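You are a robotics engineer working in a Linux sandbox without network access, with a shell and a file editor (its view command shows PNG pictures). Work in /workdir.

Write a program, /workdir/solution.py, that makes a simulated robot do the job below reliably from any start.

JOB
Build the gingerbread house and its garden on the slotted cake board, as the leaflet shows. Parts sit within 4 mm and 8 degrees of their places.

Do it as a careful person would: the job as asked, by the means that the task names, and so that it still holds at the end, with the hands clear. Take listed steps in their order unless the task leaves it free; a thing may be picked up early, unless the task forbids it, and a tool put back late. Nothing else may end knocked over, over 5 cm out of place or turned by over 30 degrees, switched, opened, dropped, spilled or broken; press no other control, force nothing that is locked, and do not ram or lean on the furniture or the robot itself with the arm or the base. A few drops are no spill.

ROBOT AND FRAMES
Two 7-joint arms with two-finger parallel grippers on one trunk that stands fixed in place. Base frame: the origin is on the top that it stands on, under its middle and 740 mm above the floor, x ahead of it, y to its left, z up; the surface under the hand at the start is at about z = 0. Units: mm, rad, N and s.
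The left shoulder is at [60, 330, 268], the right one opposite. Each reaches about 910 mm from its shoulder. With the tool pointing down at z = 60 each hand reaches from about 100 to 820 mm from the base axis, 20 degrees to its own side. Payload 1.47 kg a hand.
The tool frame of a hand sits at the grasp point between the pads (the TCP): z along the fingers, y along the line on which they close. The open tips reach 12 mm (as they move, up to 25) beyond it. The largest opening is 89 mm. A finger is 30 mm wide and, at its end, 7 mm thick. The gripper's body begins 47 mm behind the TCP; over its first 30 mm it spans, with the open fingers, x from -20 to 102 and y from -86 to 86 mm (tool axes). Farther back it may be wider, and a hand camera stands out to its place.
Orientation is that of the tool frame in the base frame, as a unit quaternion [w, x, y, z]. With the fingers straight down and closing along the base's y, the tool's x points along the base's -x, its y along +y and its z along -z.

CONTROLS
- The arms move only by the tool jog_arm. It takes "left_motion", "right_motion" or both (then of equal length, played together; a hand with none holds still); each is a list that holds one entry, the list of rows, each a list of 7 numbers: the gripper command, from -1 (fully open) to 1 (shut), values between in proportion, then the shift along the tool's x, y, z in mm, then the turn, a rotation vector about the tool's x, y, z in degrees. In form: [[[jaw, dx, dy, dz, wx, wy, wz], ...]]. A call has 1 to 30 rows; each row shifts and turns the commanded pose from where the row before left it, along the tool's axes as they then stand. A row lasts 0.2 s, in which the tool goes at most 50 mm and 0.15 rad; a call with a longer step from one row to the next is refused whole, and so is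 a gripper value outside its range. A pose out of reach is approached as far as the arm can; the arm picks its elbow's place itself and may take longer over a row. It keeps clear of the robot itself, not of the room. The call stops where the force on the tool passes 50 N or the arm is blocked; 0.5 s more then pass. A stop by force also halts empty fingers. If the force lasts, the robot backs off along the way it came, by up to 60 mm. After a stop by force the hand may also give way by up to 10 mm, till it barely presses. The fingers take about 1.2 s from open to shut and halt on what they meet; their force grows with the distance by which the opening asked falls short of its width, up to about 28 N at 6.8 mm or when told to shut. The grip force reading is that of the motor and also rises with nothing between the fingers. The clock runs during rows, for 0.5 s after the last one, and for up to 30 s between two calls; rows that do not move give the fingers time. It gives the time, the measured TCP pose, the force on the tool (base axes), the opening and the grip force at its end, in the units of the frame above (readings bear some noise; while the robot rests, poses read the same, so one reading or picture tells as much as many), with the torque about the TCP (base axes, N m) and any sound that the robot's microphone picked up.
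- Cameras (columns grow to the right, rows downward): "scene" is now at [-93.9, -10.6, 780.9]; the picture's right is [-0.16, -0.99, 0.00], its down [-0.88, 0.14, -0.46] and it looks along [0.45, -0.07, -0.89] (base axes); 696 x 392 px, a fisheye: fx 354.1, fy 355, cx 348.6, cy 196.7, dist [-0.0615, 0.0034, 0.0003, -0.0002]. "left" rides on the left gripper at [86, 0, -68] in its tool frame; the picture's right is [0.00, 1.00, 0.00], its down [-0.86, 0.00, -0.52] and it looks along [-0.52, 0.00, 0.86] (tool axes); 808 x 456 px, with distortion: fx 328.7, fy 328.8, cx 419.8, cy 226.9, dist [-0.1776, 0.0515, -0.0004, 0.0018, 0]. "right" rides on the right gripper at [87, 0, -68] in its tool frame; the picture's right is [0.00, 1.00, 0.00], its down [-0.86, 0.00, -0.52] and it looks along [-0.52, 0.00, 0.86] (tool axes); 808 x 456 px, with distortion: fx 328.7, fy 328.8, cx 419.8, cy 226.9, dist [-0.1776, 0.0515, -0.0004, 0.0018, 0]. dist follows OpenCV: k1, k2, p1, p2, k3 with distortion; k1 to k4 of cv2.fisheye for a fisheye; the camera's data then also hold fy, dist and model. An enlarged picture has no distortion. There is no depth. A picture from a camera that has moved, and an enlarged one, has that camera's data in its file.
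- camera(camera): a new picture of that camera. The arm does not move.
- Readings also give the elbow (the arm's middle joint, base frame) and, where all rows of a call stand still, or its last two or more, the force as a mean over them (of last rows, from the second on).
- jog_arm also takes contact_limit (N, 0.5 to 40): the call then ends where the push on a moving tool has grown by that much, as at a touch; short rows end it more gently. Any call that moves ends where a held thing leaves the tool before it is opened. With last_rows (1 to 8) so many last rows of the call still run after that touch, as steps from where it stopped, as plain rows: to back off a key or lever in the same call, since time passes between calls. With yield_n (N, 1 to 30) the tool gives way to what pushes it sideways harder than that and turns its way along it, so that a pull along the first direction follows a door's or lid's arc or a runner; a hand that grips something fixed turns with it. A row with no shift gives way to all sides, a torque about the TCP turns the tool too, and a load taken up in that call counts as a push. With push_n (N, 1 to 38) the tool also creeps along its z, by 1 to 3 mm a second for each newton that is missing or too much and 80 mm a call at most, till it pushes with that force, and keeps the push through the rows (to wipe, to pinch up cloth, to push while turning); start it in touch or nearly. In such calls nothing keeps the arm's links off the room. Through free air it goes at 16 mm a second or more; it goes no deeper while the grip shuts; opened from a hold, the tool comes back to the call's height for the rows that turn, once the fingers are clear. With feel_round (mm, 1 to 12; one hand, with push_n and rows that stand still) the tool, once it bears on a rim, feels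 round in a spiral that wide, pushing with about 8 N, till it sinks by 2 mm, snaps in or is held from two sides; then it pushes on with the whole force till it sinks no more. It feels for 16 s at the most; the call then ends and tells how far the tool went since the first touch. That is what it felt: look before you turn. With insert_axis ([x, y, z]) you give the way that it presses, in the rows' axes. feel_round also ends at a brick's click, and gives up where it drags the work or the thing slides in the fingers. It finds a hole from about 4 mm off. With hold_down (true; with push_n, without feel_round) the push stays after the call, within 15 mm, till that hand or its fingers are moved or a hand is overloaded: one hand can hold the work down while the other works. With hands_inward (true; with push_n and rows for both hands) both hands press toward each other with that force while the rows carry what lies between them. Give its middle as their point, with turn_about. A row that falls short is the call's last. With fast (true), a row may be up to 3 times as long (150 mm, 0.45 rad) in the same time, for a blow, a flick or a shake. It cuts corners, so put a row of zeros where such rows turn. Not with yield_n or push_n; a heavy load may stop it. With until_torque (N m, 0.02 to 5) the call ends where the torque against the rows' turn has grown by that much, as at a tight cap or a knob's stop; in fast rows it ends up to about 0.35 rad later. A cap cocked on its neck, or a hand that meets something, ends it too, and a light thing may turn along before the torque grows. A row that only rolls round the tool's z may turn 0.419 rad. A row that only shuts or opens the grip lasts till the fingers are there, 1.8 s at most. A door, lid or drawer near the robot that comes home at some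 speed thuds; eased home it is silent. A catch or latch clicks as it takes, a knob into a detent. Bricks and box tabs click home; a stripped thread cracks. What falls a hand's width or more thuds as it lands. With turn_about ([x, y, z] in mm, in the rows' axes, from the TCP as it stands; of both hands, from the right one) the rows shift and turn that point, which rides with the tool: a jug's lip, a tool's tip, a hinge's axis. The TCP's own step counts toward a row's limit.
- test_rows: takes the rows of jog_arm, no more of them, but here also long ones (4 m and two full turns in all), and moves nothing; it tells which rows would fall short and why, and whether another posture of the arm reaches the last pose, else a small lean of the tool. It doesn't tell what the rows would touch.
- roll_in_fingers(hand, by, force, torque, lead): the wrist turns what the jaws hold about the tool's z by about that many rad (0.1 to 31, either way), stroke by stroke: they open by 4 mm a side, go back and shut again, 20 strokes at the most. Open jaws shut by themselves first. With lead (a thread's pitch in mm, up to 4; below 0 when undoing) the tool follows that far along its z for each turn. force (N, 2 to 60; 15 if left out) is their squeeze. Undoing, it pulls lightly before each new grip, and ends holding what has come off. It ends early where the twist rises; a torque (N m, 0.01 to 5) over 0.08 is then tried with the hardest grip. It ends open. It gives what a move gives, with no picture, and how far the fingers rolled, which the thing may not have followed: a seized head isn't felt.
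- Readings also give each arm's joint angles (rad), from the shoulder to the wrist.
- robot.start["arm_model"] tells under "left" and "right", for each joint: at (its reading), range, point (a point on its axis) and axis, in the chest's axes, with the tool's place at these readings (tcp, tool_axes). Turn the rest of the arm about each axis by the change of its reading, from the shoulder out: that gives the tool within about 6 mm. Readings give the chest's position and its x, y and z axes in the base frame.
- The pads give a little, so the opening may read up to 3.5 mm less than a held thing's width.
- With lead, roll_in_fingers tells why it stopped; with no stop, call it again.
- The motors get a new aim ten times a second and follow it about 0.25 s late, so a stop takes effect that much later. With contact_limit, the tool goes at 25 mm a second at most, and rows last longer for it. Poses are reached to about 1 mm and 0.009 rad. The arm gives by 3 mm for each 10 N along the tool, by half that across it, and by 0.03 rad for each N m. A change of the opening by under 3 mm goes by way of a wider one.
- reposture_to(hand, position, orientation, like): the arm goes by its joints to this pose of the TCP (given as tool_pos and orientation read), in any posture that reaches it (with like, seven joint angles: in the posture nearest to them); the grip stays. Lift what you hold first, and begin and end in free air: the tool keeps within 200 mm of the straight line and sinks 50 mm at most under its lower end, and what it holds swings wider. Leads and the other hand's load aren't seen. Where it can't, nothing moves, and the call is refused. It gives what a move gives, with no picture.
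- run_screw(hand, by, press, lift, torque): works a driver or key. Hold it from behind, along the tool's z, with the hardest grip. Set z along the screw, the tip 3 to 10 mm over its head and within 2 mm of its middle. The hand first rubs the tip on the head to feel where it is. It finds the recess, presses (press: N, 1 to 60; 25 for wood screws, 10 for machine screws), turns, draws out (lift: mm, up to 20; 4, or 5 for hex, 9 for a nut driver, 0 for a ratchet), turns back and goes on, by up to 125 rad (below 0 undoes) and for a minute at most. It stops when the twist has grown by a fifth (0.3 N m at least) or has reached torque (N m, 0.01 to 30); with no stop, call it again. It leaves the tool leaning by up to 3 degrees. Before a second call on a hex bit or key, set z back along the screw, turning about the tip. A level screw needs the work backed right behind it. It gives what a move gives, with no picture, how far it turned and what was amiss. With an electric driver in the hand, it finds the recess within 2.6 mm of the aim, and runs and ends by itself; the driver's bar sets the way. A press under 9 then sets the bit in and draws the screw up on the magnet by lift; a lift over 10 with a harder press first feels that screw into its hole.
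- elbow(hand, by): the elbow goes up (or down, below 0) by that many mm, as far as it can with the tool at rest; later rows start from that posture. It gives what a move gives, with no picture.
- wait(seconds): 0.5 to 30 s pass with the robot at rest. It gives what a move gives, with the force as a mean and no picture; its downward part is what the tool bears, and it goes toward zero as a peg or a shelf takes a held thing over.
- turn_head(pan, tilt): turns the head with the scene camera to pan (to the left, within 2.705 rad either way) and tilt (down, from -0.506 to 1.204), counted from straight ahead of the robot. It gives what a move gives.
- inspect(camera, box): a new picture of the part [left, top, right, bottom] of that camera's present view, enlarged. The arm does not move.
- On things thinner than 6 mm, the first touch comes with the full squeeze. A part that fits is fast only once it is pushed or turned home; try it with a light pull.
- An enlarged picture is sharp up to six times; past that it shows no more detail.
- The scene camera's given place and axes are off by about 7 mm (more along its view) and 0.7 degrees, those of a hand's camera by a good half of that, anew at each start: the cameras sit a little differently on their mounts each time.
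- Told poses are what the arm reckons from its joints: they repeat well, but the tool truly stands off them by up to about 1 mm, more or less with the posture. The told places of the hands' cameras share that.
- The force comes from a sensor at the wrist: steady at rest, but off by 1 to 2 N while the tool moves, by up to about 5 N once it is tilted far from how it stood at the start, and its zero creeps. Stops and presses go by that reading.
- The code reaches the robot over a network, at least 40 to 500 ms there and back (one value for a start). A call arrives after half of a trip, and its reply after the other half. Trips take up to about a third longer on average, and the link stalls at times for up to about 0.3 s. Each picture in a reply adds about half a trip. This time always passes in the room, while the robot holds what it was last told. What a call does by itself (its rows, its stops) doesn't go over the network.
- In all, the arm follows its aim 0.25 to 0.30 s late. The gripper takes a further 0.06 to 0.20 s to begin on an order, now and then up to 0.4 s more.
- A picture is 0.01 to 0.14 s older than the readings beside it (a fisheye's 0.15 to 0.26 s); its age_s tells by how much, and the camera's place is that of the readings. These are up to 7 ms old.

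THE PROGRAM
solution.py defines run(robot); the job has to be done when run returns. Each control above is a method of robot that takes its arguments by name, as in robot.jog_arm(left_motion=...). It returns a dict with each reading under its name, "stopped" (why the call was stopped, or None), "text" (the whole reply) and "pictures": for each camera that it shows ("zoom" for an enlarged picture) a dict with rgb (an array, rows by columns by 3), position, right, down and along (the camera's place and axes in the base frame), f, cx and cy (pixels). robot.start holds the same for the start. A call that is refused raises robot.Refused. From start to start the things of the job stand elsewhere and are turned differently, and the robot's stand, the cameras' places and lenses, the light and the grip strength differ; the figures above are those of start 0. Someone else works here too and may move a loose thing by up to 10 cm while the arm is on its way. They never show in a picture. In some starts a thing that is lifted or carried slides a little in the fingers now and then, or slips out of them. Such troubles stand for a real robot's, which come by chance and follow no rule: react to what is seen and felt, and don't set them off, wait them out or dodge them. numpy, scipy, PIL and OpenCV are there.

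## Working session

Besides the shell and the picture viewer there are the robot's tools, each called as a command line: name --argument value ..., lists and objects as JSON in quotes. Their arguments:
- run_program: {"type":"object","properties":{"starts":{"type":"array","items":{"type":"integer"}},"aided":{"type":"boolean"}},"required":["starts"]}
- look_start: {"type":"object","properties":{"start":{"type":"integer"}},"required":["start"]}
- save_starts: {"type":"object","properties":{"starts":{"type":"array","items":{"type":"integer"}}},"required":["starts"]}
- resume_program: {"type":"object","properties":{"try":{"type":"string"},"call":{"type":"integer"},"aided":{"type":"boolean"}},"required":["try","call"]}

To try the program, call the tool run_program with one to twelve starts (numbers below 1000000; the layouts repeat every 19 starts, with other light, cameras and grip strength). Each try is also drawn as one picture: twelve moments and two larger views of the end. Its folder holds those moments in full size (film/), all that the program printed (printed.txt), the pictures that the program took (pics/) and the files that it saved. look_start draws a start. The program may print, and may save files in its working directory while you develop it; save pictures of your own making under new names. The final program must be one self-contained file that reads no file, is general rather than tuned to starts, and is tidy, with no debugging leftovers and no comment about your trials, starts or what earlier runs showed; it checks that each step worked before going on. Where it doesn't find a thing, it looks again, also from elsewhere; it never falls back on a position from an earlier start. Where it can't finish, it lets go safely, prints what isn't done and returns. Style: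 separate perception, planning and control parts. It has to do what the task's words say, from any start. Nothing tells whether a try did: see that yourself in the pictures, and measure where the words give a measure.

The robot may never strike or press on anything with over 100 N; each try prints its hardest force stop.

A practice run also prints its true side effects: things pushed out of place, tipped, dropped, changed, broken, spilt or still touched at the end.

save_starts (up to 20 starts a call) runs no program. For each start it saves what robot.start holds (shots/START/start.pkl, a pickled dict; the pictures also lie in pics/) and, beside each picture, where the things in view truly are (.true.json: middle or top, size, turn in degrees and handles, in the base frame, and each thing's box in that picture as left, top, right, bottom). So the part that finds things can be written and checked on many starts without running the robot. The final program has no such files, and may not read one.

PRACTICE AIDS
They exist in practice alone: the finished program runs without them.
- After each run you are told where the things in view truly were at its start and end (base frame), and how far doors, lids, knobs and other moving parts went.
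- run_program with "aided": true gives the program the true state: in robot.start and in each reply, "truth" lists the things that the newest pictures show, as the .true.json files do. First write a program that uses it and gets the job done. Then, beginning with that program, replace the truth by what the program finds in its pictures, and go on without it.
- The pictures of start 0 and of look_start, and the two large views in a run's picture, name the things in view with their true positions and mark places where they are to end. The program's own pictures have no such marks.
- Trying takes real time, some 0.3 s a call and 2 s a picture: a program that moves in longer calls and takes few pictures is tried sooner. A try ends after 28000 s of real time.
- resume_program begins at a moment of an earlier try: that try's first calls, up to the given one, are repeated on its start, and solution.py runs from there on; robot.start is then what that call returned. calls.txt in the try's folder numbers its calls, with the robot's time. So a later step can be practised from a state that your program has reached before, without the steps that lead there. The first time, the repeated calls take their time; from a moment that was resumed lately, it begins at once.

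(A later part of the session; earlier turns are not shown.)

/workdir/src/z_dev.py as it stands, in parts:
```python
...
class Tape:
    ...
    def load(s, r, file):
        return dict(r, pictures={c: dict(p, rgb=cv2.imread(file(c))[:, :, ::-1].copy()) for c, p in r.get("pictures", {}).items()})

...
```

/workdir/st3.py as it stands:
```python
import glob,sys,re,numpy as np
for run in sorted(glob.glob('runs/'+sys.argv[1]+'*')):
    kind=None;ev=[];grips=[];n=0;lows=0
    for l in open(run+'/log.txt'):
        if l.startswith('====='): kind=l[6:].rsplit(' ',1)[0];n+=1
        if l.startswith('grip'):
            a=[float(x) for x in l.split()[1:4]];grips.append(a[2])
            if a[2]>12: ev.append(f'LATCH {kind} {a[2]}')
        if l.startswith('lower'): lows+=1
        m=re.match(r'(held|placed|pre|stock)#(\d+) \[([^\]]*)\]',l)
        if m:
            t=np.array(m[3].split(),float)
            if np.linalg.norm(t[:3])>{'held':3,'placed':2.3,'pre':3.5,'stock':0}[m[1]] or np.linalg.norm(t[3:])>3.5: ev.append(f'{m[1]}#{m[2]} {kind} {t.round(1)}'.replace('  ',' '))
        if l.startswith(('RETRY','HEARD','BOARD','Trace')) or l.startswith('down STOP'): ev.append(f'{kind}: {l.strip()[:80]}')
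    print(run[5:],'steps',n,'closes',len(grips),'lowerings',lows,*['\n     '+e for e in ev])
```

run_program --starts '[108,112,201,202,203,204,205,206,207,208]' --aided true

```text
start 108: the program ran to its end; ended at 822 s after 513 calls; force stops 0; side effects: none; picture: runs/026_start108/film.png
truly, at the start (base frame, mm): slotted cake board middle [493.0, 10.0, 12.0], turned 87.0 degrees; gingerbread door gable middle [430.0, -274.0, 56.0], turned 89.0 degrees; gingerbread window gable middle [385.0, -274.0, 56.0], turned 89.0 degrees; gingerbread side wall middle [474.0, -331.0, 34.0], turned 89.0 degrees; gingerbread roof panel middle [575.0, -332.0, 15.0], turned 89.0 degrees; gingerbread tree foot middle [443.0, 246.0, 35.0], turned 90.0 degrees; gingerbread tree top middle [398.0, 246.0, 43.0], turned 90.0 degrees; gingerbread fence middle [488.0, 241.0, 23.0], turned 90.0 degrees; gingerbread side wall middle [476.0, -219.0, 34.0], turned 89.0 degrees; gingerbread roof panel middle [577.0, -220.0, 15.0], turned 89.0 degrees; gingerbread tree foot middle [443.0, 346.0, 35.0], turned 90.0 degrees; gingerbread tree top middle [398.0, 346.0, 43.0], turned 90.0 degrees; gingerbread fence middle [488.0, 349.0, 23.0], turned 90.0 degrees; gingerbread door middle [533.0, 245.0, 28.0], turned 90.0 degrees; gingerbread heart middle [533.0, 345.0, 27.0], turned 90.0 degrees; peppermint stick middle [581.0, 295.0, 17.0], turned 0.0 degrees
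truly, at the end (base frame, mm): slotted cake board middle [493.0, 10.0, 12.0], turned 87.0 degrees; gingerbread door gable middle [490.0, 10.0, 64.0], turned 87.0 degrees; gingerbread window gable middle [397.0, 15.0, 64.0], turned 88.0 degrees; gingerbread roof panel middle [443.0, -27.0, 101.0], turned 87.0 degrees; gingerbread tree foot middle [474.0, -97.0, 43.0], turned 87.0 degrees; gingerbread tree top middle [473.0, -97.0, 63.0], turned 177.0 degrees; gingerbread fence middle [585.0, -88.0, 31.0], turned 87.0 degrees; gingerbread side wall middle [441.0, -39.0, 42.0], turned -2.0 degrees; gingerbread roof panel middle [445.0, 52.0, 101.0], turned 87.0 degrees; gingerbread tree foot middle [518.0, 117.0, 43.0], turned -93.0 degrees; gingerbread tree top middle [518.0, 117.0, 63.0], turned -4.0 degrees; gingerbread fence middle [594.0, 100.0, 31.0], turned -93.0 degrees; gingerbread door middle [521.0, 34.0, 36.0], turned -158.0 degrees; gingerbread heart middle [533.0, -62.0, 35.0], turned -93.0 degrees; peppermint stick middle [443.0, 12.0, 126.0], turned -93.0 degrees; red gumdrop middle [556.0, -19.0, 22.0], turned -133.0 degrees
RETRY it slipped out
The house and its garden are built.

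start 112: the program ran to its end; ended at 816 s after 491 calls; force stops 0; side effects: none; picture: runs/026_start112/film.png
truly, at the start (base frame, mm): slotted cake board middle [455.0, -77.0, 12.0], turned 92.0 degrees; gingerbread door gable middle [379.0, -358.0, 56.0], turned 90.0 degrees; gingerbread window gable middle [334.0, -358.0, 56.0], turned 90.0 degrees; gingerbread side wall middle [424.0, -414.0, 34.0], turned 90.0 degrees; gingerbread roof panel middle [525.0, -414.0, 15.0], turned 90.0 degrees; gingerbread tree foot middle [385.0, 155.0, 35.0], turned 90.0 degrees; gingerbread tree top middle [340.0, 155.0, 43.0], turned 90.0 degrees; gingerbread fence middle [430.0, 151.0, 23.0], turned 90.0 degrees; gingerbread side wall middle [424.0, -302.0, 34.0], turned 90.0 degrees; gingerbread roof panel middle [525.0, -302.0, 15.0], turned 90.0 degrees; gingerbread tree foot middle [385.0, 255.0, 35.0], turned 90.0 degrees; gingerbread tree top middle [340.0, 255.0, 43.0], turned 90.0 degrees; gingerbread fence middle [430.0, 259.0, 23.0], turned 90.0 degrees; gingerbread door middle [475.0, 155.0, 28.0], turned 90.0 degrees; gingerbread heart middle [475.0, 255.0, 27.0], turned 90.0 degrees; peppermint stick middle [523.0, 205.0, 17.0], turned 1.0 degrees
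truly, at the end (base frame, mm): slotted cake board middle [455.0, -77.0, 12.0], turned 92.0 degrees; gingerbread door gable middle [452.0, -77.0, 64.0], turned -88.0 degrees; gingerbread window gable middle [359.0, -81.0, 64.0], turned -88.0 degrees; gingerbread roof panel middle [407.0, -119.0, 101.0], turned 92.0 degrees; gingerbread tree foot middle [445.0, -186.0, 43.0], turned 92.0 degrees; gingerbread tree top middle [445.0, -186.0, 63.0], turned -177.0 degrees; gingerbread fence middle [555.0, -168.0, 31.0], turned 93.0 degrees; gingerbread side wall middle [408.0, -131.0, 42.0], turned 2.0 degrees; gingerbread roof panel middle [405.0, -39.0, 101.0], turned 92.0 degrees; gingerbread tree foot middle [471.0, 32.0, 43.0], turned 92.0 degrees; gingerbread tree top middle [471.0, 32.0, 63.0], turned -178.0 degrees; gingerbread fence middle [548.0, 21.0, 31.0], turned 92.0 degrees; gingerbread door middle [480.0, -51.0, 36.0], turned -153.0 degrees; gingerbread heart middle [501.0, -146.0, 35.0], turned 93.0 degrees; peppermint stick middle [405.0, -79.0, 126.0], turned 92.0 degrees; red gumdrop middle [519.0, -101.0, 22.0], turned -120.0 degrees
RETRY it is not where it was
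The house and its garden are built.

start 201: the program ran to its end; ended at 700 s after 461 calls; force stops 0; side effects: none; picture: runs/026_start201/film.png
truly, at the start (base frame, mm): slotted cake board middle [538.0, 1.0, 12.0], turned 89.0 degrees; gingerbread door gable middle [470.0, -286.0, 56.0], turned 91.0 degrees; gingerbread window gable middle [425.0, -287.0, 56.0], turned 91.0 degrees; gingerbread side wall middle [516.0, -341.0, 34.0], turned 91.0 degrees; gingerbread roof panel middle [617.0, -339.0, 15.0], turned 91.0 degrees; gingerbread tree foot middle [485.0, 255.0, 35.0], turned 90.0 degrees; gingerbread tree top middle [440.0, 255.0, 43.0], turned 90.0 degrees; gingerbread fence middle [530.0, 251.0, 23.0], turned 90.0 degrees; gingerbread side wall middle [514.0, -229.0, 34.0], turned 91.0 degrees; gingerbread roof panel middle [615.0, -227.0, 15.0], turned 91.0 degrees; gingerbread tree foot middle [485.0, 355.0, 35.0], turned 90.0 degrees; gingerbread tree top middle [440.0, 355.0, 43.0], turned 90.0 degrees; gingerbread fence middle [530.0, 359.0, 23.0], turned 90.0 degrees; gingerbread door middle [575.0, 255.0, 28.0], turned 90.0 degrees; gingerbread heart middle [575.0, 355.0, 27.0], turned 90.0 degrees; peppermint stick middle [623.0, 305.0, 17.0], turned 0.0 degrees
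truly, at the end (base frame, mm): slotted cake board middle [538.0, 1.0, 12.0], turned 89.0 degrees; gingerbread door gable middle [535.0, 1.0, 64.0], turned 89.0 degrees; gingerbread window gable middle [442.0, 2.0, 64.0], turned 89.0 degrees; gingerbread roof panel middle [489.0, -38.0, 101.0], turned 89.0 degrees; gingerbread tree foot middle [522.0, -107.0, 43.0], turned 89.0 degrees; gingerbread tree top middle [521.0, -107.0, 63.0], turned 179.0 degrees; gingerbread fence middle [633.0, -95.0, 31.0], turned 89.0 degrees; gingerbread side wall middle [488.0, -50.0, 42.0], turned -1.0 degrees; gingerbread roof panel middle [488.0, 41.0, 101.0], turned 89.0 degrees; gingerbread tree foot middle [560.0, 108.0, 43.0], turned -91.0 degrees; gingerbread tree top middle [560.0, 108.0, 63.0], turned -2.0 degrees; gingerbread fence middle [635.0, 93.0, 31.0], turned -91.0 degrees; gingerbread door middle [565.0, 25.0, 36.0], turned -156.0 degrees; gingerbread heart middle [580.0, -69.0, 35.0], turned -91.0 degrees; peppermint stick middle [488.0, 1.0, 126.0], turned 89.0 degrees; red gumdrop middle [601.0, -26.0, 22.0], turned 4.0 degrees
RETRY it is not where it was
The house and its garden are built.

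start 202: the program ran to its end; ended at 655 s after 486 calls; force stops 0; side effects: none; picture: runs/026_start202/film.png
truly, at the start (base frame, mm): slotted cake board middle [551.0, 72.0, 12.0], turned 88.0 degrees; gingerbread door gable middle [487.0, -221.0, 56.0], turned 90.0 degrees; gingerbread window gable middle [442.0, -221.0, 56.0], turned 90.0 degrees; gingerbread side wall middle [532.0, -278.0, 34.0], turned 90.0 degrees; gingerbread roof panel middle [633.0, -278.0, 15.0], turned 90.0 degrees; gingerbread tree foot middle [485.0, 305.0, 35.0], turned 90.0 degrees; gingerbread tree top middle [440.0, 305.0, 43.0], turned 90.0 degrees; gingerbread fence middle [530.0, 301.0, 23.0], turned 90.0 degrees; gingerbread side wall middle [532.0, -166.0, 34.0], turned 90.0 degrees; gingerbread roof panel middle [633.0, -166.0, 15.0], turned 90.0 degrees; gingerbread tree foot middle [485.0, 405.0, 35.0], turned 90.0 degrees; gingerbread tree top middle [440.0, 405.0, 43.0], turned 90.0 degrees; gingerbread fence middle [530.0, 409.0, 23.0], turned 90.0 degrees; gingerbread door middle [575.0, 305.0, 28.0], turned 90.0 degrees; gingerbread heart middle [575.0, 405.0, 27.0], turned 90.0 degrees; peppermint stick middle [623.0, 355.0, 17.0], turned 0.0 degrees
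truly, at the end (base frame, mm): slotted cake board middle [551.0, 72.0, 12.0], turned 88.0 degrees; gingerbread door gable middle [548.0, 72.0, 64.0], turned 88.0 degrees; gingerbread window gable middle [455.0, 76.0, 64.0], turned 88.0 degrees; gingerbread roof panel middle [501.0, 34.0, 101.0], turned 88.0 degrees; gingerbread tree foot middle [532.0, -36.0, 43.0], turned 88.0 degrees; gingerbread tree top middle [532.0, -35.0, 63.0], turned 178.0 degrees; gingerbread fence middle [644.0, -26.0, 31.0], turned 88.0 degrees; gingerbread side wall middle [499.0, 22.0, 42.0], turned -2.0 degrees; gingerbread roof panel middle [504.0, 114.0, 101.0], turned 88.0 degrees; gingerbread tree foot middle [575.0, 179.0, 43.0], turned 88.0 degrees; gingerbread tree top middle [575.0, 180.0, 63.0], turned -3.0 degrees; gingerbread fence middle [651.0, 162.0, 31.0], turned -92.0 degrees; gingerbread door middle [579.0, 96.0, 36.0], turned -157.0 degrees; gingerbread heart middle [592.0, 0.0, 35.0], turned -92.0 degrees; peppermint stick middle [502.0, 74.0, 126.0], turned -92.0 degrees; red gumdrop middle [613.0, 43.0, 22.0], turned 31.0 degrees
The house and its garden are built.

start 203: the program ran to its end; ended at 522 s after 396 calls; force stops 0; side effects: none; picture: runs/026_start203/film.png
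truly, at the start (base frame, mm): slotted cake board middle [493.0, 10.0, 12.0], turned 87.0 degrees; gingerbread door gable middle [430.0, -274.0, 56.0], turned 89.0 degrees; gingerbread window gable middle [385.0, -274.0, 56.0], turned 89.0 degrees; gingerbread side wall middle [474.0, -331.0, 34.0], turned 89.0 degrees; gingerbread roof panel middle [575.0, -332.0, 15.0], turned 89.0 degrees; gingerbread tree foot middle [443.0, 246.0, 35.0], turned 90.0 degrees; gingerbread tree top middle [398.0, 246.0, 43.0], turned 90.0 degrees; gingerbread fence middle [488.0, 241.0, 23.0], turned 90.0 degrees; gingerbread side wall middle [476.0, -219.0, 34.0], turned 89.0 degrees; gingerbread roof panel middle [577.0, -220.0, 15.0], turned 89.0 degrees; gingerbread tree foot middle [443.0, 346.0, 35.0], turned 90.0 degrees; gingerbread tree top middle [398.0, 346.0, 43.0], turned 90.0 degrees; gingerbread fence middle [488.0, 349.0, 23.0], turned 90.0 degrees; gingerbread door middle [533.0, 245.0, 28.0], turned 90.0 degrees; gingerbread heart middle [533.0, 345.0, 27.0], turned 90.0 degrees; peppermint stick middle [581.0, 295.0, 17.0], turned 0.0 degrees
truly, at the end (base frame, mm): slotted cake board middle [493.0, 10.0, 12.0], turned 87.0 degrees; gingerbread door gable middle [490.0, 11.0, 64.0], turned 88.0 degrees; gingerbread window gable middle [397.0, 15.0, 64.0], turned 88.0 degrees; gingerbread side wall middle [445.0, 64.0, 42.0], turned -2.0 degrees; gingerbread roof panel middle [575.0, -333.0, 15.0], turned 89.0 degrees; gingerbread tree foot middle [442.0, 246.0, 35.0], turned 90.0 degrees; gingerbread tree top middle [397.0, 246.0, 43.0], turned 90.0 degrees; gingerbread fence middle [487.0, 241.0, 23.0], turned 90.0 degrees; gingerbread side wall middle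 [442.0, -39.0, 42.0], turned -2.0 degrees; gingerbread roof panel middle [490.0, -144.0, 12.0], turned -94.0 degrees; gingerbread tree foot middle [443.0, 346.0, 35.0], turned 90.0 degrees; gingerbread tree top middle [398.0, 346.0, 43.0], turned 90.0 degrees; gingerbread fence middle [488.0, 349.0, 23.0], turned 90.0 degrees; gingerbread door middle [521.0, 34.0, 36.0], turned -157.0 degrees; gingerbread heart middle [533.0, -61.0, 35.0], turned -92.0 degrees; peppermint stick middle [581.0, 295.0, 17.0], turned -1.0 degrees
RETRY the right arm did not get through (stopped in row 10 (right hand): the held thing left the tool; the commanded pose is now the measured one)
RETRY the right arm did not get through (stopped in row 11 (right hand): the held thing left the tool; the commanded pose is now the measured one)
RETRY the fingers closed on nothing
RETRY the fingers closed on nothing
Stopped at the roof panel: the fingers closed on nothing. Not done: roof panel, roof panel, peppermint stick, tree foot, tree foot, tree top, tree top, fence, fence, red gumdrop, green gumdrop, yellow gumdrop, purple gumdrop.

start 204: the program ran to its end; ended at 780 s after 478 calls; force stops 0; side effects: none; picture: runs/026_start204/film.png
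truly, at the start (base frame, mm): slotted cake board middle [568.0, -52.0, 12.0], turned 90.0 degrees; gingerbread door gable middle [485.0, -335.0, 56.0], turned 90.0 degrees; gingerbread window gable middle [440.0, -335.0, 56.0], turned 90.0 degrees; gingerbread side wall middle [530.0, -391.0, 34.0], turned 90.0 degrees; gingerbread roof panel middle [631.0, -391.0, 15.0], turned 90.0 degrees; gingerbread tree foot middle [485.0, 205.0, 35.0], turned 90.0 degrees; gingerbread tree top middle [440.0, 205.0, 43.0], turned 90.0 degrees; gingerbread fence middle [530.0, 201.0, 23.0], turned 90.0 degrees; gingerbread side wall middle [530.0, -279.0, 34.0], turned 90.0 degrees; gingerbread roof panel middle [631.0, -279.0, 15.0], turned 90.0 degrees; gingerbread tree foot middle [485.0, 305.0, 35.0], turned 90.0 degrees; gingerbread tree top middle [440.0, 305.0, 43.0], turned 90.0 degrees; gingerbread fence middle [530.0, 309.0, 23.0], turned 90.0 degrees; gingerbread door middle [575.0, 205.0, 28.0], turned 90.0 degrees; gingerbread heart middle [575.0, 305.0, 27.0], turned 90.0 degrees; peppermint stick middle [623.0, 255.0, 17.0], turned 1.0 degrees
truly, at the end (base frame, mm): slotted cake board middle [568.0, -52.0, 12.0], turned 90.0 degrees; gingerbread door gable middle [565.0, -52.0, 64.0], turned -90.0 degrees; gingerbread window gable middle [472.0, -52.0, 64.0], turned -90.0 degrees; gingerbread roof panel middle [518.0, -92.0, 101.0], turned 90.0 degrees; gingerbread tree foot middle [553.0, -160.0, 43.0], turned 90.0 degrees; gingerbread tree top middle [553.0, -160.0, 63.0], turned -180.0 degrees; gingerbread fence middle [665.0, -146.0, 31.0], turned 90.0 degrees; gingerbread side wall middle [519.0, -103.0, 42.0], turned 0.0 degrees; gingerbread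 roof panel middle [516.0, -12.0, 101.0], turned 90.0 degrees; gingerbread tree foot middle [589.0, 56.0, 43.0], turned 90.0 degrees; gingerbread tree top middle [589.0, 56.0, 63.0], turned 179.0 degrees; gingerbread fence middle [665.0, 42.0, 31.0], turned 90.0 degrees; gingerbread door middle [595.0, -27.0, 36.0], turned -155.0 degrees; gingerbread heart middle [612.0, -122.0, 35.0], turned 90.0 degrees; peppermint stick middle [519.0, -52.0, 126.0], turned -90.0 degrees; red gumdrop middle [632.0, -78.0, 22.0], turned -8.0 degrees
The house and its garden are built.

start 205: the program ran to its end; ended at 617 s after 421 calls; force stops 0; side effects: none; picture: runs/026_start205/film.png
truly, at the start (base frame, mm): slotted cake board middle [508.0, 12.0, 12.0], turned 86.0 degrees; gingerbread door gable middle [417.0, -275.0, 56.0], turned 87.0 degrees; gingerbread window gable middle [372.0, -272.0, 56.0], turned 87.0 degrees; gingerbread side wall middle [459.0, -333.0, 34.0], turned 87.0 degrees; gingerbread roof panel middle [560.0, -337.0, 15.0], turned 87.0 degrees; gingerbread tree foot middle [435.0, 255.0, 35.0], turned 90.0 degrees; gingerbread tree top middle [390.0, 255.0, 43.0], turned 90.0 degrees; gingerbread fence middle [480.0, 251.0, 23.0], turned 90.0 degrees; gingerbread side wall middle [464.0, -221.0, 34.0], turned 87.0 degrees; gingerbread roof panel middle [565.0, -226.0, 15.0], turned 87.0 degrees; gingerbread tree foot middle [435.0, 355.0, 35.0], turned 90.0 degrees; gingerbread tree top middle [390.0, 355.0, 43.0], turned 90.0 degrees; gingerbread fence middle [480.0, 359.0, 23.0], turned 90.0 degrees; gingerbread door middle [525.0, 255.0, 28.0], turned 90.0 degrees; gingerbread heart middle [525.0, 355.0, 27.0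], turned 90.0 degrees; peppermint stick middle [573.0, 305.0, 17.0], turned 180.0 degrees
truly, at the end (base frame, mm): slotted cake board middle [508.0, 12.0, 12.0], turned 86.0 degrees; gingerbread door gable middle [504.0, 12.0, 64.0], turned 86.0 degrees; gingerbread window gable middle [411.0, 19.0, 64.0], turned 86.0 degrees; gingerbread side wall middle [461.0, 67.0, 42.0], turned -4.0 degrees; gingerbread roof panel middle [456.0, -24.0, 101.0], turned 86.0 degrees; gingerbread tree foot middle [485.0, -95.0, 43.0], turned 86.0 degrees; gingerbread tree top middle [484.0, -95.0, 63.0], turned 176.0 degrees; gingerbread fence middle [497.0, 260.0, 15.0], turned 90.0 degrees; gingerbread side wall middle [454.0, -36.0, 42.0], turned -4.0 degrees; gingerbread roof panel middle [460.0, 55.0, 101.0], turned 86.0 degrees; gingerbread tree foot middle [535.0, 118.0, 43.0], turned -95.0 degrees; gingerbread tree top middle [535.0, 118.0, 63.0], turned -5.0 degrees; gingerbread fence middle [481.0, 359.0, 23.0], turned 90.0 degrees; gingerbread door middle [535.0, 35.0, 36.0], turned -159.0 degrees; gingerbread heart middle [546.0, -61.0, 35.0], turned -94.0 degrees; peppermint stick middle [457.0, 15.0, 126.0], turned 86.0 degrees
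RETRY the left arm did not get through (None)
RETRY it did not come along
RETRY it is not where it was
RETRY the fingers met something
Stopped at the fence: it is not where it was. Not done: fence, fence, red gumdrop, green gumdrop, yellow gumdrop, purple gumdrop.

start 206: the program ran to its end; ended at 602 s after 402 calls; force stops 0; side effects: none; picture: runs/026_start206/film.png
truly, at the start (base frame, mm): slotted cake board middle [514.0, 16.0, 12.0], turned 95.0 degrees; gingerbread door gable middle [431.0, -273.0, 56.0], turned 91.0 degrees; gingerbread window gable middle [386.0, -274.0, 56.0], turned 91.0 degrees; gingerbread side wall middle [477.0, -328.0, 34.0], turned 91.0 degrees; gingerbread roof panel middle [578.0, -327.0, 15.0], turned 91.0 degrees; gingerbread tree foot middle [435.0, 255.0, 35.0], turned 90.0 degrees; gingerbread tree top middle [390.0, 255.0, 43.0], turned 90.0 degrees; gingerbread fence middle [480.0, 251.0, 23.0], turned 90.0 degrees; gingerbread side wall middle [475.0, -216.0, 34.0], turned 91.0 degrees; gingerbread roof panel middle [576.0, -215.0, 15.0], turned 91.0 degrees; gingerbread tree foot middle [435.0, 355.0, 35.0], turned 90.0 degrees; gingerbread tree top middle [390.0, 355.0, 43.0], turned 90.0 degrees; gingerbread fence middle [480.0, 359.0, 23.0], turned 90.0 degrees; gingerbread door middle [525.0, 255.0, 28.0], turned 90.0 degrees; gingerbread heart middle [525.0, 355.0, 27.0], turned 90.0 degrees; peppermint stick middle [573.0, 305.0, 17.0], turned 1.0 degrees
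truly, at the end (base frame, mm): slotted cake board middle [514.0, 16.0, 12.0], turned 95.0 degrees; gingerbread door gable middle [511.0, 17.0, 64.0], turned 95.0 degrees; gingerbread window gable middle [418.0, 9.0, 64.0], turned 95.0 degrees; gingerbread side wall middle [460.0, 64.0, 42.0], turned -175.0 degrees; gingerbread roof panel middle [468.0, -27.0, 101.0], turned 95.0 degrees; gingerbread tree foot middle [508.0, -92.0, 43.0], turned 95.0 degrees; gingerbread tree top middle [508.0, -92.0, 63.0], turned -175.0 degrees; gingerbread fence middle [617.0, -70.0, 31.0], turned 95.0 degrees; gingerbread side wall middle [469.0, -39.0, 42.0], turned 5.0 degrees; gingerbread roof panel middle [462.0, 53.0, 101.0], turned 95.0 degrees; gingerbread tree foot middle [526.0, 126.0, 43.0], turned -86.0 degrees; gingerbread tree top middle [526.0, 126.0, 63.0], turned 4.0 degrees; gingerbread fence middle [603.0, 118.0, 31.0], turned -86.0 degrees; gingerbread door middle [538.0, 44.0, 36.0], turned -150.0 degrees; gingerbread heart middle [563.0, -50.0, 35.0], turned -85.0 degrees; peppermint stick middle [464.0, 13.0, 126.0], turned -85.0 degrees
RETRY the left arm did not get through (stopped in row 21 (left hand): the arm was blocked (upper arm on something outside); the commanded pose is now the measured one)
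RETRY the left arm did not get through (stopped in row 11 (left hand): the arm was blocked (upper arm on something outside); the commanded pose is now the measured one)
RETRY the left arm did not get through (stopped in row 10 (left hand): the arm was blocked (upper arm on something outside); the commanded pose is now the measured one)
RETRY the left arm did not get through (stopped in row 11 (left hand): the arm was blocked (upper arm on something outside); the commanded pose is now the measured one)
Stopped at the red gumdrop: the left arm did not get through (stopped in row 10 (left hand): the arm was blocked (upper arm on something outside); the commanded pose is now the measured one). Not done: red gumdrop, green gumdrop, yellow gumdrop, purple gumdrop.

start 207: the program ran to its end; ended at 650 s after 467 calls; force stops 0; side effects: none; picture: runs/026_start207/film.png
truly, at the start (base frame, mm): slotted cake board middle [455.0, -77.0, 12.0], turned 92.0 degrees; gingerbread door gable middle [379.0, -358.0, 56.0], turned 90.0 degrees; gingerbread window gable middle [334.0, -358.0, 56.0], turned 90.0 degrees; gingerbread side wall middle [424.0, -414.0, 34.0], turned 90.0 degrees; gingerbread roof panel middle [525.0, -414.0, 15.0], turned 90.0 degrees; gingerbread tree foot middle [385.0, 155.0, 35.0], turned 90.0 degrees; gingerbread tree top middle [340.0, 155.0, 43.0], turned 90.0 degrees; gingerbread fence middle [430.0, 151.0, 23.0], turned 90.0 degrees; gingerbread side wall middle [424.0, -302.0, 34.0], turned 90.0 degrees; gingerbread roof panel middle [525.0, -302.0, 15.0], turned 90.0 degrees; gingerbread tree foot middle [385.0, 255.0, 35.0], turned 90.0 degrees; gingerbread tree top middle [340.0, 255.0, 43.0], turned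 90.0 degrees; gingerbread fence middle [430.0, 259.0, 23.0], turned 90.0 degrees; gingerbread door middle [475.0, 155.0, 28.0], turned 90.0 degrees; gingerbread heart middle [475.0, 255.0, 27.0], turned 90.0 degrees; peppermint stick middle [523.0, 205.0, 17.0], turned 1.0 degrees
truly, at the end (base frame, mm): slotted cake board middle [455.0, -77.0, 12.0], turned 92.0 degrees; gingerbread door gable middle [452.0, -78.0, 64.0], turned -88.0 degrees; gingerbread window gable middle [359.0, -81.0, 64.0], turned -88.0 degrees; gingerbread roof panel middle [407.0, -119.0, 101.0], turned 92.0 degrees; gingerbread tree foot middle [445.0, -186.0, 43.0], turned 93.0 degrees; gingerbread tree top middle [445.0, -186.0, 63.0], turned -177.0 degrees; gingerbread fence middle [555.0, -167.0, 31.0], turned 92.0 degrees; gingerbread side wall middle [408.0, -131.0, 42.0], turned 2.0 degrees; gingerbread roof panel middle [404.0, -40.0, 101.0], turned 92.0 degrees; gingerbread tree foot middle [471.0, 31.0, 43.0], turned 92.0 degrees; gingerbread tree top middle [471.0, 31.0, 63.0], turned -178.0 degrees; gingerbread fence middle [547.0, 20.0, 31.0], turned 93.0 degrees; gingerbread door middle [481.0, -51.0, 36.0], turned -152.0 degrees; gingerbread heart middle [501.0, -146.0, 35.0], turned 93.0 degrees; peppermint stick middle [407.0, -79.0, 126.0], turned 92.0 degrees; red gumdrop middle [519.0, -101.0, 22.0], turned 165.0 degrees
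The house and its garden are built.

start 208: the program ran to its end; ended at 825 s after 505 calls; force stops 0; side effects: none; picture: runs/026_start208/film.png
truly, at the start (base frame, mm): slotted cake board middle [532.0, -32.0, 12.0], turned 90.0 degrees; gingerbread door gable middle [427.0, -348.0, 56.0], turned 93.0 degrees; gingerbread window gable middle [382.0, -350.0, 56.0], turned 93.0 degrees; gingerbread side wall middle [475.0, -401.0, 34.0], turned 93.0 degrees; gingerbread roof panel middle [575.0, -396.0, 15.0], turned 93.0 degrees; gingerbread tree foot middle [442.0, 201.0, 35.0], turned 90.0 degrees; gingerbread tree top middle [397.0, 201.0, 43.0], turned 90.0 degrees; gingerbread fence middle [487.0, 197.0, 23.0], turned 90.0 degrees; gingerbread side wall middle [468.0, -289.0, 34.0], turned 93.0 degrees; gingerbread roof panel middle [569.0, -284.0, 15.0], turned 93.0 degrees; gingerbread tree foot middle [442.0, 301.0, 35.0], turned 90.0 degrees; gingerbread tree top middle [397.0, 301.0, 43.0], turned 90.0 degrees; gingerbread fence middle [487.0, 305.0, 23.0], turned 90.0 degrees; gingerbread door middle [532.0, 200.0, 28.0], turned 90.0 degrees; gingerbread heart middle [532.0, 300.0, 27.0], turned 90.0 degrees; peppermint stick middle [580.0, 250.0, 17.0], turned 0.0 degrees
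truly, at the end (base frame, mm): slotted cake board middle [532.0, -32.0, 12.0], turned 90.0 degrees; gingerbread door gable middle [529.0, -32.0, 64.0], turned -90.0 degrees; gingerbread window gable middle [436.0, -33.0, 64.0], turned -89.0 degrees; gingerbread roof panel middle [485.0, -72.0, 101.0], turned 91.0 degrees; gingerbread tree foot middle [518.0, -140.0, 43.0], turned 91.0 degrees; gingerbread tree top middle [518.0, -141.0, 63.0], turned -179.0 degrees; gingerbread fence middle [629.0, -125.0, 31.0], turned 90.0 degrees; gingerbread side wall middle [483.0, -84.0, 42.0], turned 1.0 degrees; gingerbread roof panel middle [482.0, 8.0, 101.0], turned 91.0 degrees; gingerbread tree foot middle [552.0, 76.0, 43.0], turned 90.0 degrees; gingerbread tree top middle [552.0, 76.0, 63.0], turned 180.0 degrees; gingerbread fence middle [628.0, 63.0, 31.0], turned 90.0 degrees; gingerbread door middle [559.0, -7.0, 36.0], turned -155.0 degrees; gingerbread heart middle [576.0, -102.0, 35.0], turned 91.0 degrees; peppermint stick middle [483.0, -32.0, 126.0], turned 90.0 degrees; red gumdrop middle [596.0, -57.0, 22.0], turned 88.0 degrees
RETRY it is not where it was
The house and its garden are built.
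```

```bash
cd /workdir; python3 st3.py 026
```

```text
026_start108 steps 19 closes 34 lowerings 20 
     held#38 roof panel [-0.2 1. -5.1 -0.9 0. -0.8] 
     red gumdrop: RETRY it slipped out
026_start112 steps 19 closes 30 lowerings 19 
     red gumdrop: RETRY it is not where it was
026_start201 steps 19 closes 21 lowerings 19 
     LATCH fence 19.1 
     green gumdrop: RETRY it is not where it was
026_start202 steps 19 closes 28 lowerings 20 
     pre#61 tree top [ 1.4 -3.4 0.  0.  0.1 1. ] 
     pre#72 fence [ 1. -3.6 -0. -0.2 -0.  0.3] 
     held#95 purple gumdrop [-2.9 -0.3 -0.4 0.  6. -0. ]
026_start203 steps 7 closes 56 lowerings 6 
     roof panel: RETRY the right arm did not get through (stopped in row 10 (right hand): the hel 
     stock#34 roof panel [ -43.6  6.9 -170.1  -2.1 -61.9 -167.6] 
     roof panel: RETRY the right arm did not get through (stopped in row 11 (right hand): the hel 
     stock#38 roof panel [ -20.1  68.7 -183.7  -2.8  50.5 169.8] 
     roof panel: RETRY the fingers closed on nothing 
     stock#42 roof panel [ 0.1 0.2 -0.4 -0.1 -0.2 0.1] 
     roof panel: RETRY the fingers closed on nothing 
     stock#46 roof panel [ 0. -0.2 -0.3 -0.8 -0.2 0.2]
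026_start204 steps 19 closes 27 lowerings 20 
     placed#36 roof panel [ 2.4 0.6 0.4 0.2 -0.2 -0.1] 
     held#95 purple gumdrop [-1.  0.3 0.4 -0.  3.7 -0. ] 
     placed#96 purple gumdrop [ 0. -0.3 1.1 -3.4 1.4 -0. ]
026_start205 steps 14 closes 21 lowerings 13 
     held#28 door [ 3.8 -0.5 0.4 -0.1 -2.2 0.1] 
     fence: RETRY the left arm did not get through (None) 
     stock#69 fence [ 0.9 0.6 -6.8 6.5 -0.7 -1.1] 
     fence: RETRY it did not come along 
     stock#73 fence [ 0.2 -0.3 -8.2 0.9 2.7 -0.3] 
     pre#74 fence [-4.7 -1.3 -0. -0.8 0.  0.4] 
     pre#75 fence [ 9.7 0.7 0.  1.5 0. -0.6] 
     fence: RETRY it is not where it was 
     stock#76 fence [ 2.5 0.5 -2.9 -3.5 -0.9 1.5] 
     fence: down STOPPED [ 2.88  0.46 10.1 ] [ 0.6 -0.5  0.9] 
     fence: RETRY the fingers met something 
     stock#79 fence [-1.3 0.3 1.1 2.  1.4 -0.4] 
     pre#80 fence [-3.2 -1.8 -0.  0.1 -0. -0.3] 
     pre#81 fence [ 8.8 0.2 0.  1.1 0. -0.3]
026_start206 steps 16 closes 18 lowerings 16 
     LATCH side wall 16.0 
     held#20 side wall [-3.2 0. -1.5 0.  3.5 0.2] 
     held#35 roof panel [-0.6 -1.2 3.6 -0.2 2.9 1. ] 
     red gumdrop: RETRY the left arm did not get through (stopped in row 21 (left hand): the arm w 
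     red gumdrop: RETRY the left arm did not get through (stopped in row 11 (left hand): the arm w 
     red gumdrop: RETRY the left arm did not get through (stopped in row 10 (left hand): the arm w 
     red gumdrop: RETRY the left arm did not get through (stopped in row 11 (left hand): the arm w
026_start207 steps 19 closes 23 lowerings 20 
     LATCH tree foot 22.0
026_start208 steps 19 closes 27 lowerings 22 
     roof panel: BOARD SLID [ 0.5  -2.17  0.    0.    0.    0.06] 
     roof panel: BOARD SLID [-0.55  2.31  0.    0.    0.   -0.03] 
     red gumdrop: RETRY it is not where it was 
     held#98 purple gumdrop [-2.1 -0.2 2.8 0.  3.3 -0. ]
```

```bash
cd /workdir && L(){ awk -v pat="$2" '/^=====/{on=($0~pat)} on' runs/026_start$1/log.txt | grep -v "^fits\|^elbow\|^settle" | cut -c1-${3:-170}; }; echo 203; L 203 roof | grep -v "^travel.*None$" | uniq -w8 | head -50; echo 205; L 205 fence | head -30; echo 206; L 206 red 220 | head -8
```

```text
203
===== roof panel 243.10
plan right grip [ 4.27  0.   35.98  0.   10.    0.  ] open 38 cost 2.38
  guess 0.96 [ 576.36 -220.52   14.51] 179.27
pre#31 [ 0.41  0.25 -0.29 -0.06  0.05 -0.05] agree [(0.96, 185)] truth-est [0.6 0.5 0.5] yaw -0.3 tilt 0
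down None [ 0.23  0.09 -0.09] [-0.3  0.2 -0.9]
  guess 0.92 [ 575.75 -220.35   14.06] 179.26
pre#32 [ 0.61 -0.16 -0.44  0.01  0.   -0.01] agree [(0.92, 175)] truth-est [1.2 0.4 0.9] yaw -0.3 tilt 0
grip 17.20 19.50 3.40 [ 0.   0.2 -0.9]
travel right [441.32  69.12 149.55] -178.82 miss [0. 0. 0.] 12.43 stretch 596.51 elbow [144.1, -192.1, 518.1] stopped in row 10 (right hand): the held thing left the tool
RETRY the right arm did not get through (stopped in row 10 (right hand): the held thing left the tool; the commanded pose is now the measured one)
candidate [ 537.25 -124.46   12.  ] 0 1.18
  guess 0.06 [489.07 -33.2  175.45] -179.91
stock#34 [ -43.55    6.91 -170.08   -2.1   -61.87 -167.57] agree [(0.97, 225), (0.94, 247)] truth-est [ 0.6 -0.8 -0.1] yaw -0.2 tilt 13
plan right grip [ 4.27  0.   35.98  0.   10.    0.  ] open 38 cost 2.42
  guess 0.96 [ 527.09 -129.11   29.88] 179.03
pre#35 [ 0.27  0.05 -0.18  0.26  0.17 -0.17] agree [(0.96, 185)] truth-est [ 0.9 -0.9  0.1] yaw -0.0 tilt 13
down None [-0.16  0.92 -0.26] [ 0.3 -0.4 -1. ]
  guess 0.94 [ 527.32 -129.5    30.06] 179.03
pre#36 [-0.24  0.35  0.25  0.01  0.01 -0.  ] agree [(0.94, 175)] truth-est [ 0.7 -0.5 -0.1] yaw -0.0 tilt 13
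grip 17.20 19.20 4.40 [ 0.5 -0.3 -1.1]
travel right [440.38  68.62 148.91] -178.82 miss [0. 0. 0.] 19.09 stretch 595.52 elbow [113.9, -189.1, 524.0] stopped in row 11 (right hand): the held thing left the tool
RETRY the right arm did not get through (stopped in row 11 (right hand): the held thing left the tool; the commanded pose is now the measured one)
candidate [ 495.47 -147.41    0.  ] 0 1.95
  guess 0.02 [472.78 -15.37 177.29] 175.51
stock#38 [ -20.08   68.73 -183.73   -2.8    50.47  169.83] agree [(0.86, 210), (0.84, 247)] truth-est [  0.9   2.6 -13.2] yaw -0.2 tilt 168
plan right grip [ 4.27  0.   35.98  0.   10.    0.  ] open 38 cost 2.44
  guess 0.80 [ 489.16 -146.74   25.19] 176.01
pre#39 [-0.05  0.14  0.04  0.3   0.14 -0.14] agree [(0.8, 187)] truth-est [  0.8   2.7 -13.2] yaw -0.0 tilt 168
down None [ 0.41 -0.53 -0.02] [-0.2  0.2 -0.5]
  guess 0.77 [ 489.38 -146.96   25.52] 176.01
pre#40 [-0.24  0.13  0.37  0.    0.04  0.01] agree [(0.77, 177)] truth-est [  0.6   3.  -13.5] yaw -0.0 tilt 168
grip 17.20 17.20 0.10 [ 0.  -0.3 -0.6]
RETRY the fingers closed on nothing
candidate [ 496.38 -151.96    0.  ] 0 1.98
  guess 0.75 [ 489.32 -147.07   25.12] 176.13
stock#42 [ 0.07  0.17 -0.37 -0.12 -0.15  0.09] agree [(0.79, 246), (0.69, 248)] truth-est [  0.7   3.1 -13.1] yaw -0.1 tilt 168
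plan right grip [ 4.27  0.   35.98  0.   10.    0.  ] open 38 cost 2.44
  guess 0.80 [ 488.94 -146.61   25.27] 175.95
pre#43 [ 0.39 -0.38  0.05  0.42  0.14 -0.16] agree [(0.8, 186)] truth-est [  1.1   2.6 -13.3] yaw 0.1 tilt 168
down None [-0.17  0.31  0.07] [ 0.1 -0.2 -0.7]
  guess 0.77 [ 489.36 -146.8    25.42] 175.94
pre#44 [-0.44  0.12  0.19 -0.    0.05 -0.  ] agree [(0.77, 177)] truth-est [  0.6   2.8 -13.4] yaw 0.1 tilt 168
grip 17.20 16.80 0.00 [ 0.2 -0.4 -0.4]
RETRY the fingers closed on nothing
candidate [ 496.36 -151.8     0.  ] 0 1.96
  guess 0.84 [ 489.38 -146.67   25.11] 176.15
stock#46 [ 0.03 -0.2  -0.33 -0.77 -0.23  0.17] agree [(0.84, 239), (0.83, 248)] truth-est [  0.6   2.7 -13.1] yaw -0.2 tilt 168
plan right grip [ 4.27  0.   35.98  0.   10.    0.  ] open 38 cost 2.44
  guess 0.79 [ 489.14 -146.74   25.08] 175.96
pre#47 [ 0.2   0.17 -0.01  0.44  0.19 -0.16] agree [(0.79, 184)] truth-est [  0.9   2.7 -13.1] yaw 0.0 tilt 168
205
===== fence 467.90
plan left grip [ 2.11  0.   41.98  0.    5.    0.  ] open 25.00 cost 3.01
travel right [ 597.45 -284.82  301.77] -270.00 miss [-0.35  1.72 -0.37] 0.32 stretch 536.26 elbow [170.0, -324.0, 544.8] None
travel left [480.06 253.18 101.08] 90.24 miss [-0.16 -0.08 -0.08] 0.22 stretch 356.28 elbow [144.1, 433.9, 534.0] None
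  guess 0.94 [481.45 250.43  22.58] 90.01
pre#66 [-0.65 -1.15 -0.12  0.73 -0.01 -0.24] agree [(0.94, 138)] truth-est [-0.4  0.6  0.4] yaw -0.0 tilt 0
down None [ 0.45 -0.03 -0.26] [0.5 0.  0.3]
  guess 0.71 [481.66 250.65  22.58] 90.04
pre#67 [ 0.22 -0.22  0.01 -0.01 -0.    0.03] agree [(0.71, 109)] truth-est [-0.7  0.4  0.4] yaw -0.0 tilt 0
grip 6.40 7.20 0.10 [ 0.3 -0.4  0.3]
grip 6.40 7.20 1.20 [ 0.2 -0.4  0.3]
grip 6.40 6.90 1.60 [ 0.  -0.3  2.1]
travel left [597.56 -86.49  89.02] 86.17 miss [-5.66 15.79 16.48] 0.37 stretch 595.72 elbow [351.8, 301.1, 318.0] None
travel left [481.75 252.09  81.19] 90.04 miss [-4.25 10.11 10.31] 0.49 stretch 357.54 elbow [193.1, 595.9, 288.0] None
RETRY the left arm did not get through (None)
travel left [557.83 232.05 328.05] 180.00 miss [ 0.47 -1.35  0.55] 0.15 stretch 446.56 elbow [204.0, 531.1, 434.0] None
travel right [ 557.83 -207.95  328.05] -180.00 miss [-0.43  0.35 -0.25] 0.35 stretch 451.57 elbow [70.9, -327.1, 565.0] None
candidate [488.38 255.24   4.3 ] 96 1.17
candidate [491.38 255.24   4.3 ] 78 0.92
candidate [491.38 267.24   4.3 ] 78 0.79
  guess 0.52 [485.8  260.88  23.19] 89.42
  guess 0.49 [485.   256.74  19.47] 91.20
  guess 0.40 [489.07 259.16  23.92] 88.56
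  guess 0.33 [488.17 261.59  22.04] 88.16
stock#69 [ 0.9   0.6  -6.77  6.46 -0.74 -1.07] agree [(0.79, 85), (0.31, 113)] truth-est [10.2  0.1 -7.2] yaw 0.6 tilt 117
plan left grip [ 2.11  0.   41.98  0.    5.    0.  ] open 25.00 cost 3.44
travel right [ 597.45 -284.82  301.77] -270.00 miss [ 0.15 -0.18 -0.27] 0.34 stretch 536.26 elbow [169.9, -325.1, 545.0] None
travel left [495.09 262.23 101.04] 89.74 miss [-0.59  0.27 -0.44] 0.34 stretch 400.71 elbow [223.0, 577.0, 300.1] None
  guess 0.77 [482.86 260.64  23.54] 88.76
pre#70 [-0.26  3.05  0.01  0.29 -0.   -0.66] agree [(0.77, 72)] truth-est [13.1  0.4 -7.5] yaw 1.2 tilt 117
206
===== red gumdrop 527.30
plan left grip [ -6.36   0.    31.08   0.   -15.     0.  ] open 35.50 cost 12.74
travel right [ 579.86 -201.16  301.77] -270.00 miss [-0.66  0.26 -0.17] 0.19 stretch 523.56 elbow [154.9, -305.9, 549.0] None
travel left [210.96 312.87  81.07] 240.00 miss [0. 0. 0.] 4.15 stretch 129.12 elbow [-161.1, 344.9, 466.0] stopped in row 21 (left hand): the arm was blocked (upper arm on something outside); the commanded pose is now th
RETRY the left arm did not get through (stopped in row 21 (left hand): the arm was blocked (upper arm on something outside); the commanded pose is now the measured one)
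travel right [ 564.84 -203.74  328.05] -180.00 miss [-0.64 -0.26  0.85] 0.56 stretch 457.95 elbow [81.0, -329.0, 565.0] None
travel left [564.84 236.26 328.05] 180.00 miss [-0.64 -0.36  0.25] 0.10 stretch 451.26 elbow [73.0, 330.2, 564.8] None
gumdrop red gumdrop [205. 306.] 0.82 2.00
```

```bash
cd /workdir && python3 - <<'EOF'
import pickle,glob,numpy as np
for s in ('201','206','207'):
    t=pickle.load(open(f'runs/026_start{s}/tape.pkl','rb'))['tape']
    for i,(n,kw,r) in enumerate(t):
        if n=='wait' and max(r['left_grip_force'],r['right_grip_force'])>12:
            for j in range(i-6,i+1):
                n,kw,r=t[j]
                if n in('jog_arm','wait'): print(s,j,n,[(k[0],round((1-v[0][0][0])/2*88.9,1),len(v[0])) for k,v in kw.items() if 'motion' in k],r['time'],r['left_width'],r['left_grip_force'],r['right_width'],r['right_grip_force'])
EOF
```

```text
201 320 jog_arm [('l', 25.0, 12)] 489.9 24.5 0.1 88.7 0.1
201 322 jog_arm [('l', 25.0, 1)] 491.4 24.5 0.0 88.7 0.0
201 323 jog_arm [('l', 25.0, 6)] 493.4 24.5 0.1 88.7 0.0
201 325 jog_arm [('l', 6.4, 1)] 495.6 6.5 19.2 88.7 0.0
201 326 wait [] 496.9 6.5 19.1 88.7 0.1
206 91 jog_arm [('r', 25.0, 12)] 129.0 88.7 0.2 24.8 0.0
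206 93 jog_arm [('r', 25.0, 1)] 130.3 88.7 0.0 24.8 0.0
206 94 jog_arm [('r', 25.0, 8)] 132.6 88.7 0.0 24.8 0.2
206 96 jog_arm [('r', 6.4, 1)] 134.8 88.7 0.1 6.5 16.1
206 97 wait [] 136.0 88.7 0.0 6.5 16.0
207 233 jog_arm [('l', 17.0, 1)] 337.8 17.2 0.1 88.5 0.0
207 234 jog_arm [('l', 17.0, 8)] 340.1 17.2 0.1 88.5 0.0
207 236 jog_arm [('l', 6.4, 1)] 341.8 6.0 22.0 88.5 0.0
207 237 wait [] 342.9 6.0 22.0 88.5 0.0
```

```bash
cd /workdir && python3 - <<'EOF'
import pickle,glob,numpy as np
t=pickle.load(open('runs/026_start205/tape.pkl','rb'))['tape']
print([ (np.round(j['range'],2).tolist()) for j in t[0][2]['arm_model']['left']['joints']] if 'joints' in t[0][2]['arm_model']['left'] else t[0][2]['arm_model']['left'])
for i,(n,kw,r) in enumerate(t):
    if 'time' in r and 400<r['time']<510 and ('left_motion' in kw and len(kw['left_motion'][0])>7 or n=='elbow'):
        print(i,n,len(kw.get('left_motion',[[]])[0]),r['time'],r['left_tool_pos'],r['left_joint angles'],r['left_elbow'])
print()
t=pickle.load(open('runs/026_start206/tape.pkl','rb'))['tape']
for i,(n,kw,r) in enumerate(t):
    if r.get('stopped') and 'blocked' in r['stopped']: print(i,r['time'],r['left_tool_pos'],r['left_joint angles'],r['left_elbow'])
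EOF
```

```text
{'at': [1.40377, -0.4098, -0.98698, 2.17032, -0.35954, 1.22819, -2.55848], 'range': [[-3.05433, 3.05433], [-2.02458, 2.05949], [-3.05433, 3.05433], [-0.05236, 3.15905], [-3.05433, 3.05433], [-1.65806, 3.10669], [-3.05433, 3.05433]], 'point': [[60.0, 330.0, 0.0], [60.0, 330.0, 0.0], [40.6, 445.1, 268.8], [88.2, 426.2, 280.3], [392.8, 258.0, 233.5], [392.8, 258.0, 233.5], [456.2, 216.1, 136.4]], 'axis': [[0.0, 0.0, -1.0], [0.9861, 0.1663, 0.0], [0.0663, -0.3929, -0.9172], [0.4163, 0.8463, -0.3325], [-0.7861, 0.5188, 0.3362], [0.5505, 0.8349, -0.0012], [0.0008, 0.0009, 1.0]], 'slides': [False, False, False, False, False, False, False], 'tcp': [456.1, 215.9, -13.4], 'tool_axes': [[-1.0, -0.0002, 0.0008], [-0.0002, 1.0, -0.0009], [-0.0008, -0.0009, -1.0]]}
281 elbow 0 402.0 [390.5, 255.4, 141.1] [2.756, 0.387, -2.532, 2.628, 0.288, 0.852, -1.574] [6.0, 276.1, 555.9]
289 jog_arm 18 413.9 [483.7, -95.7, 179.0] [1.538, 0.761, -1.068, 1.496, 0.677, 1.292, 0.314] [113.1, 110.9, 462.9]
293 jog_arm 30 422.9 [484.1, -95.2, 113.3] [1.529, 0.836, -1.014, 1.574, 0.754, 1.164, 0.278] [113.9, 96.0, 444.0]
304 jog_arm 15 437.6 [390.9, 354.0, 140.4] [1.95, 0.719, -2.059, 2.608, 0.731, 1.056, 0.918] [39.1, 151.2, 505.1]
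305 elbow 0 439.4 [390.5, 354.2, 140.8] [2.855, 0.354, -2.927, 2.656, 0.098, 0.833, 1.421] [12.1, 303.9, 560.8]
314 jog_arm 16 453.5 [533.7, 119.8, 179.3] [2.714, -0.328, -2.213, 1.92, -0.3, 1.04, 0.559] [189.9, 343.1, 535.0]
318 jog_arm 30 462.1 [533.9, 118.7, 113.1] [2.717, -0.461, -2.224, 2.0, -0.464, 0.892, 0.66] [222.0, 357.9, 516.0]
329 jog_arm 12 475.4 [479.9, 253.1, 101.0] [1.854, -0.412, -1.696, 2.372, -0.478, 0.757, -1.07] [144.1, 433.9, 534.0]
330 elbow 0 476.6 [480.3, 253.3, 101.2] [1.932, -0.25, -1.782, 2.384, -0.244, 0.705, -1.239] [137.1, 389.0, 549.1]
344 jog_arm 14 494.3 [591.9, -70.7, 105.5] [3.061, -1.398, -1.587, 1.229, -1.368, 1.536, -0.483] [351.8, 301.1, 318.0]
348 jog_arm 12 499.1 [477.5, 262.2, 91.5] [1.859, -1.531, -1.408, 2.283, -1.381, 1.592, -0.555] [193.1, 595.9, 288.0]
349 jog_arm 9 501.8 [478.9, 262.2, 53.7] [1.852, -1.559, -1.503, 2.295, -1.464, 1.539, -0.56] [191.9, 597.0, 274.9]
352 jog_arm 12 508.7 [558.3, 230.7, 328.6] [2.002, -1.051, -1.101, 1.927, -1.183, 1.576, 0.953] [204.0, 531.1, 434.0]

374 536.7 [230.0, 311.5, 218.7] [0.03, -1.016, -0.155, 2.798, 0.086, 1.508, 0.92] [-161.1, 344.9, 466.0]
380 550.3 [234.0, 311.8, 243.6] [0.037, -1.023, -0.147, 2.733, 0.089, 1.552, 0.951] [-163.2, 346.0, 465.1]
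387 565.6 [233.9, 315.1, 244.2] [0.03, -1.016, -0.147, 2.726, 0.082, 1.555, 0.935] [-161.0, 344.0, 466.0]
394 582.0 [239.5, 308.0, 244.7] [0.035, -1.012, -0.133, 2.73, 0.105, 1.532, 0.948] [-160.9, 345.0, 467.1]
400 595.0 [239.7, 311.6, 246.0] [0.033, -1.014, -0.141, 2.726, 0.096, 1.536, 0.942] [-161.0, 344.9, 467.0]
```

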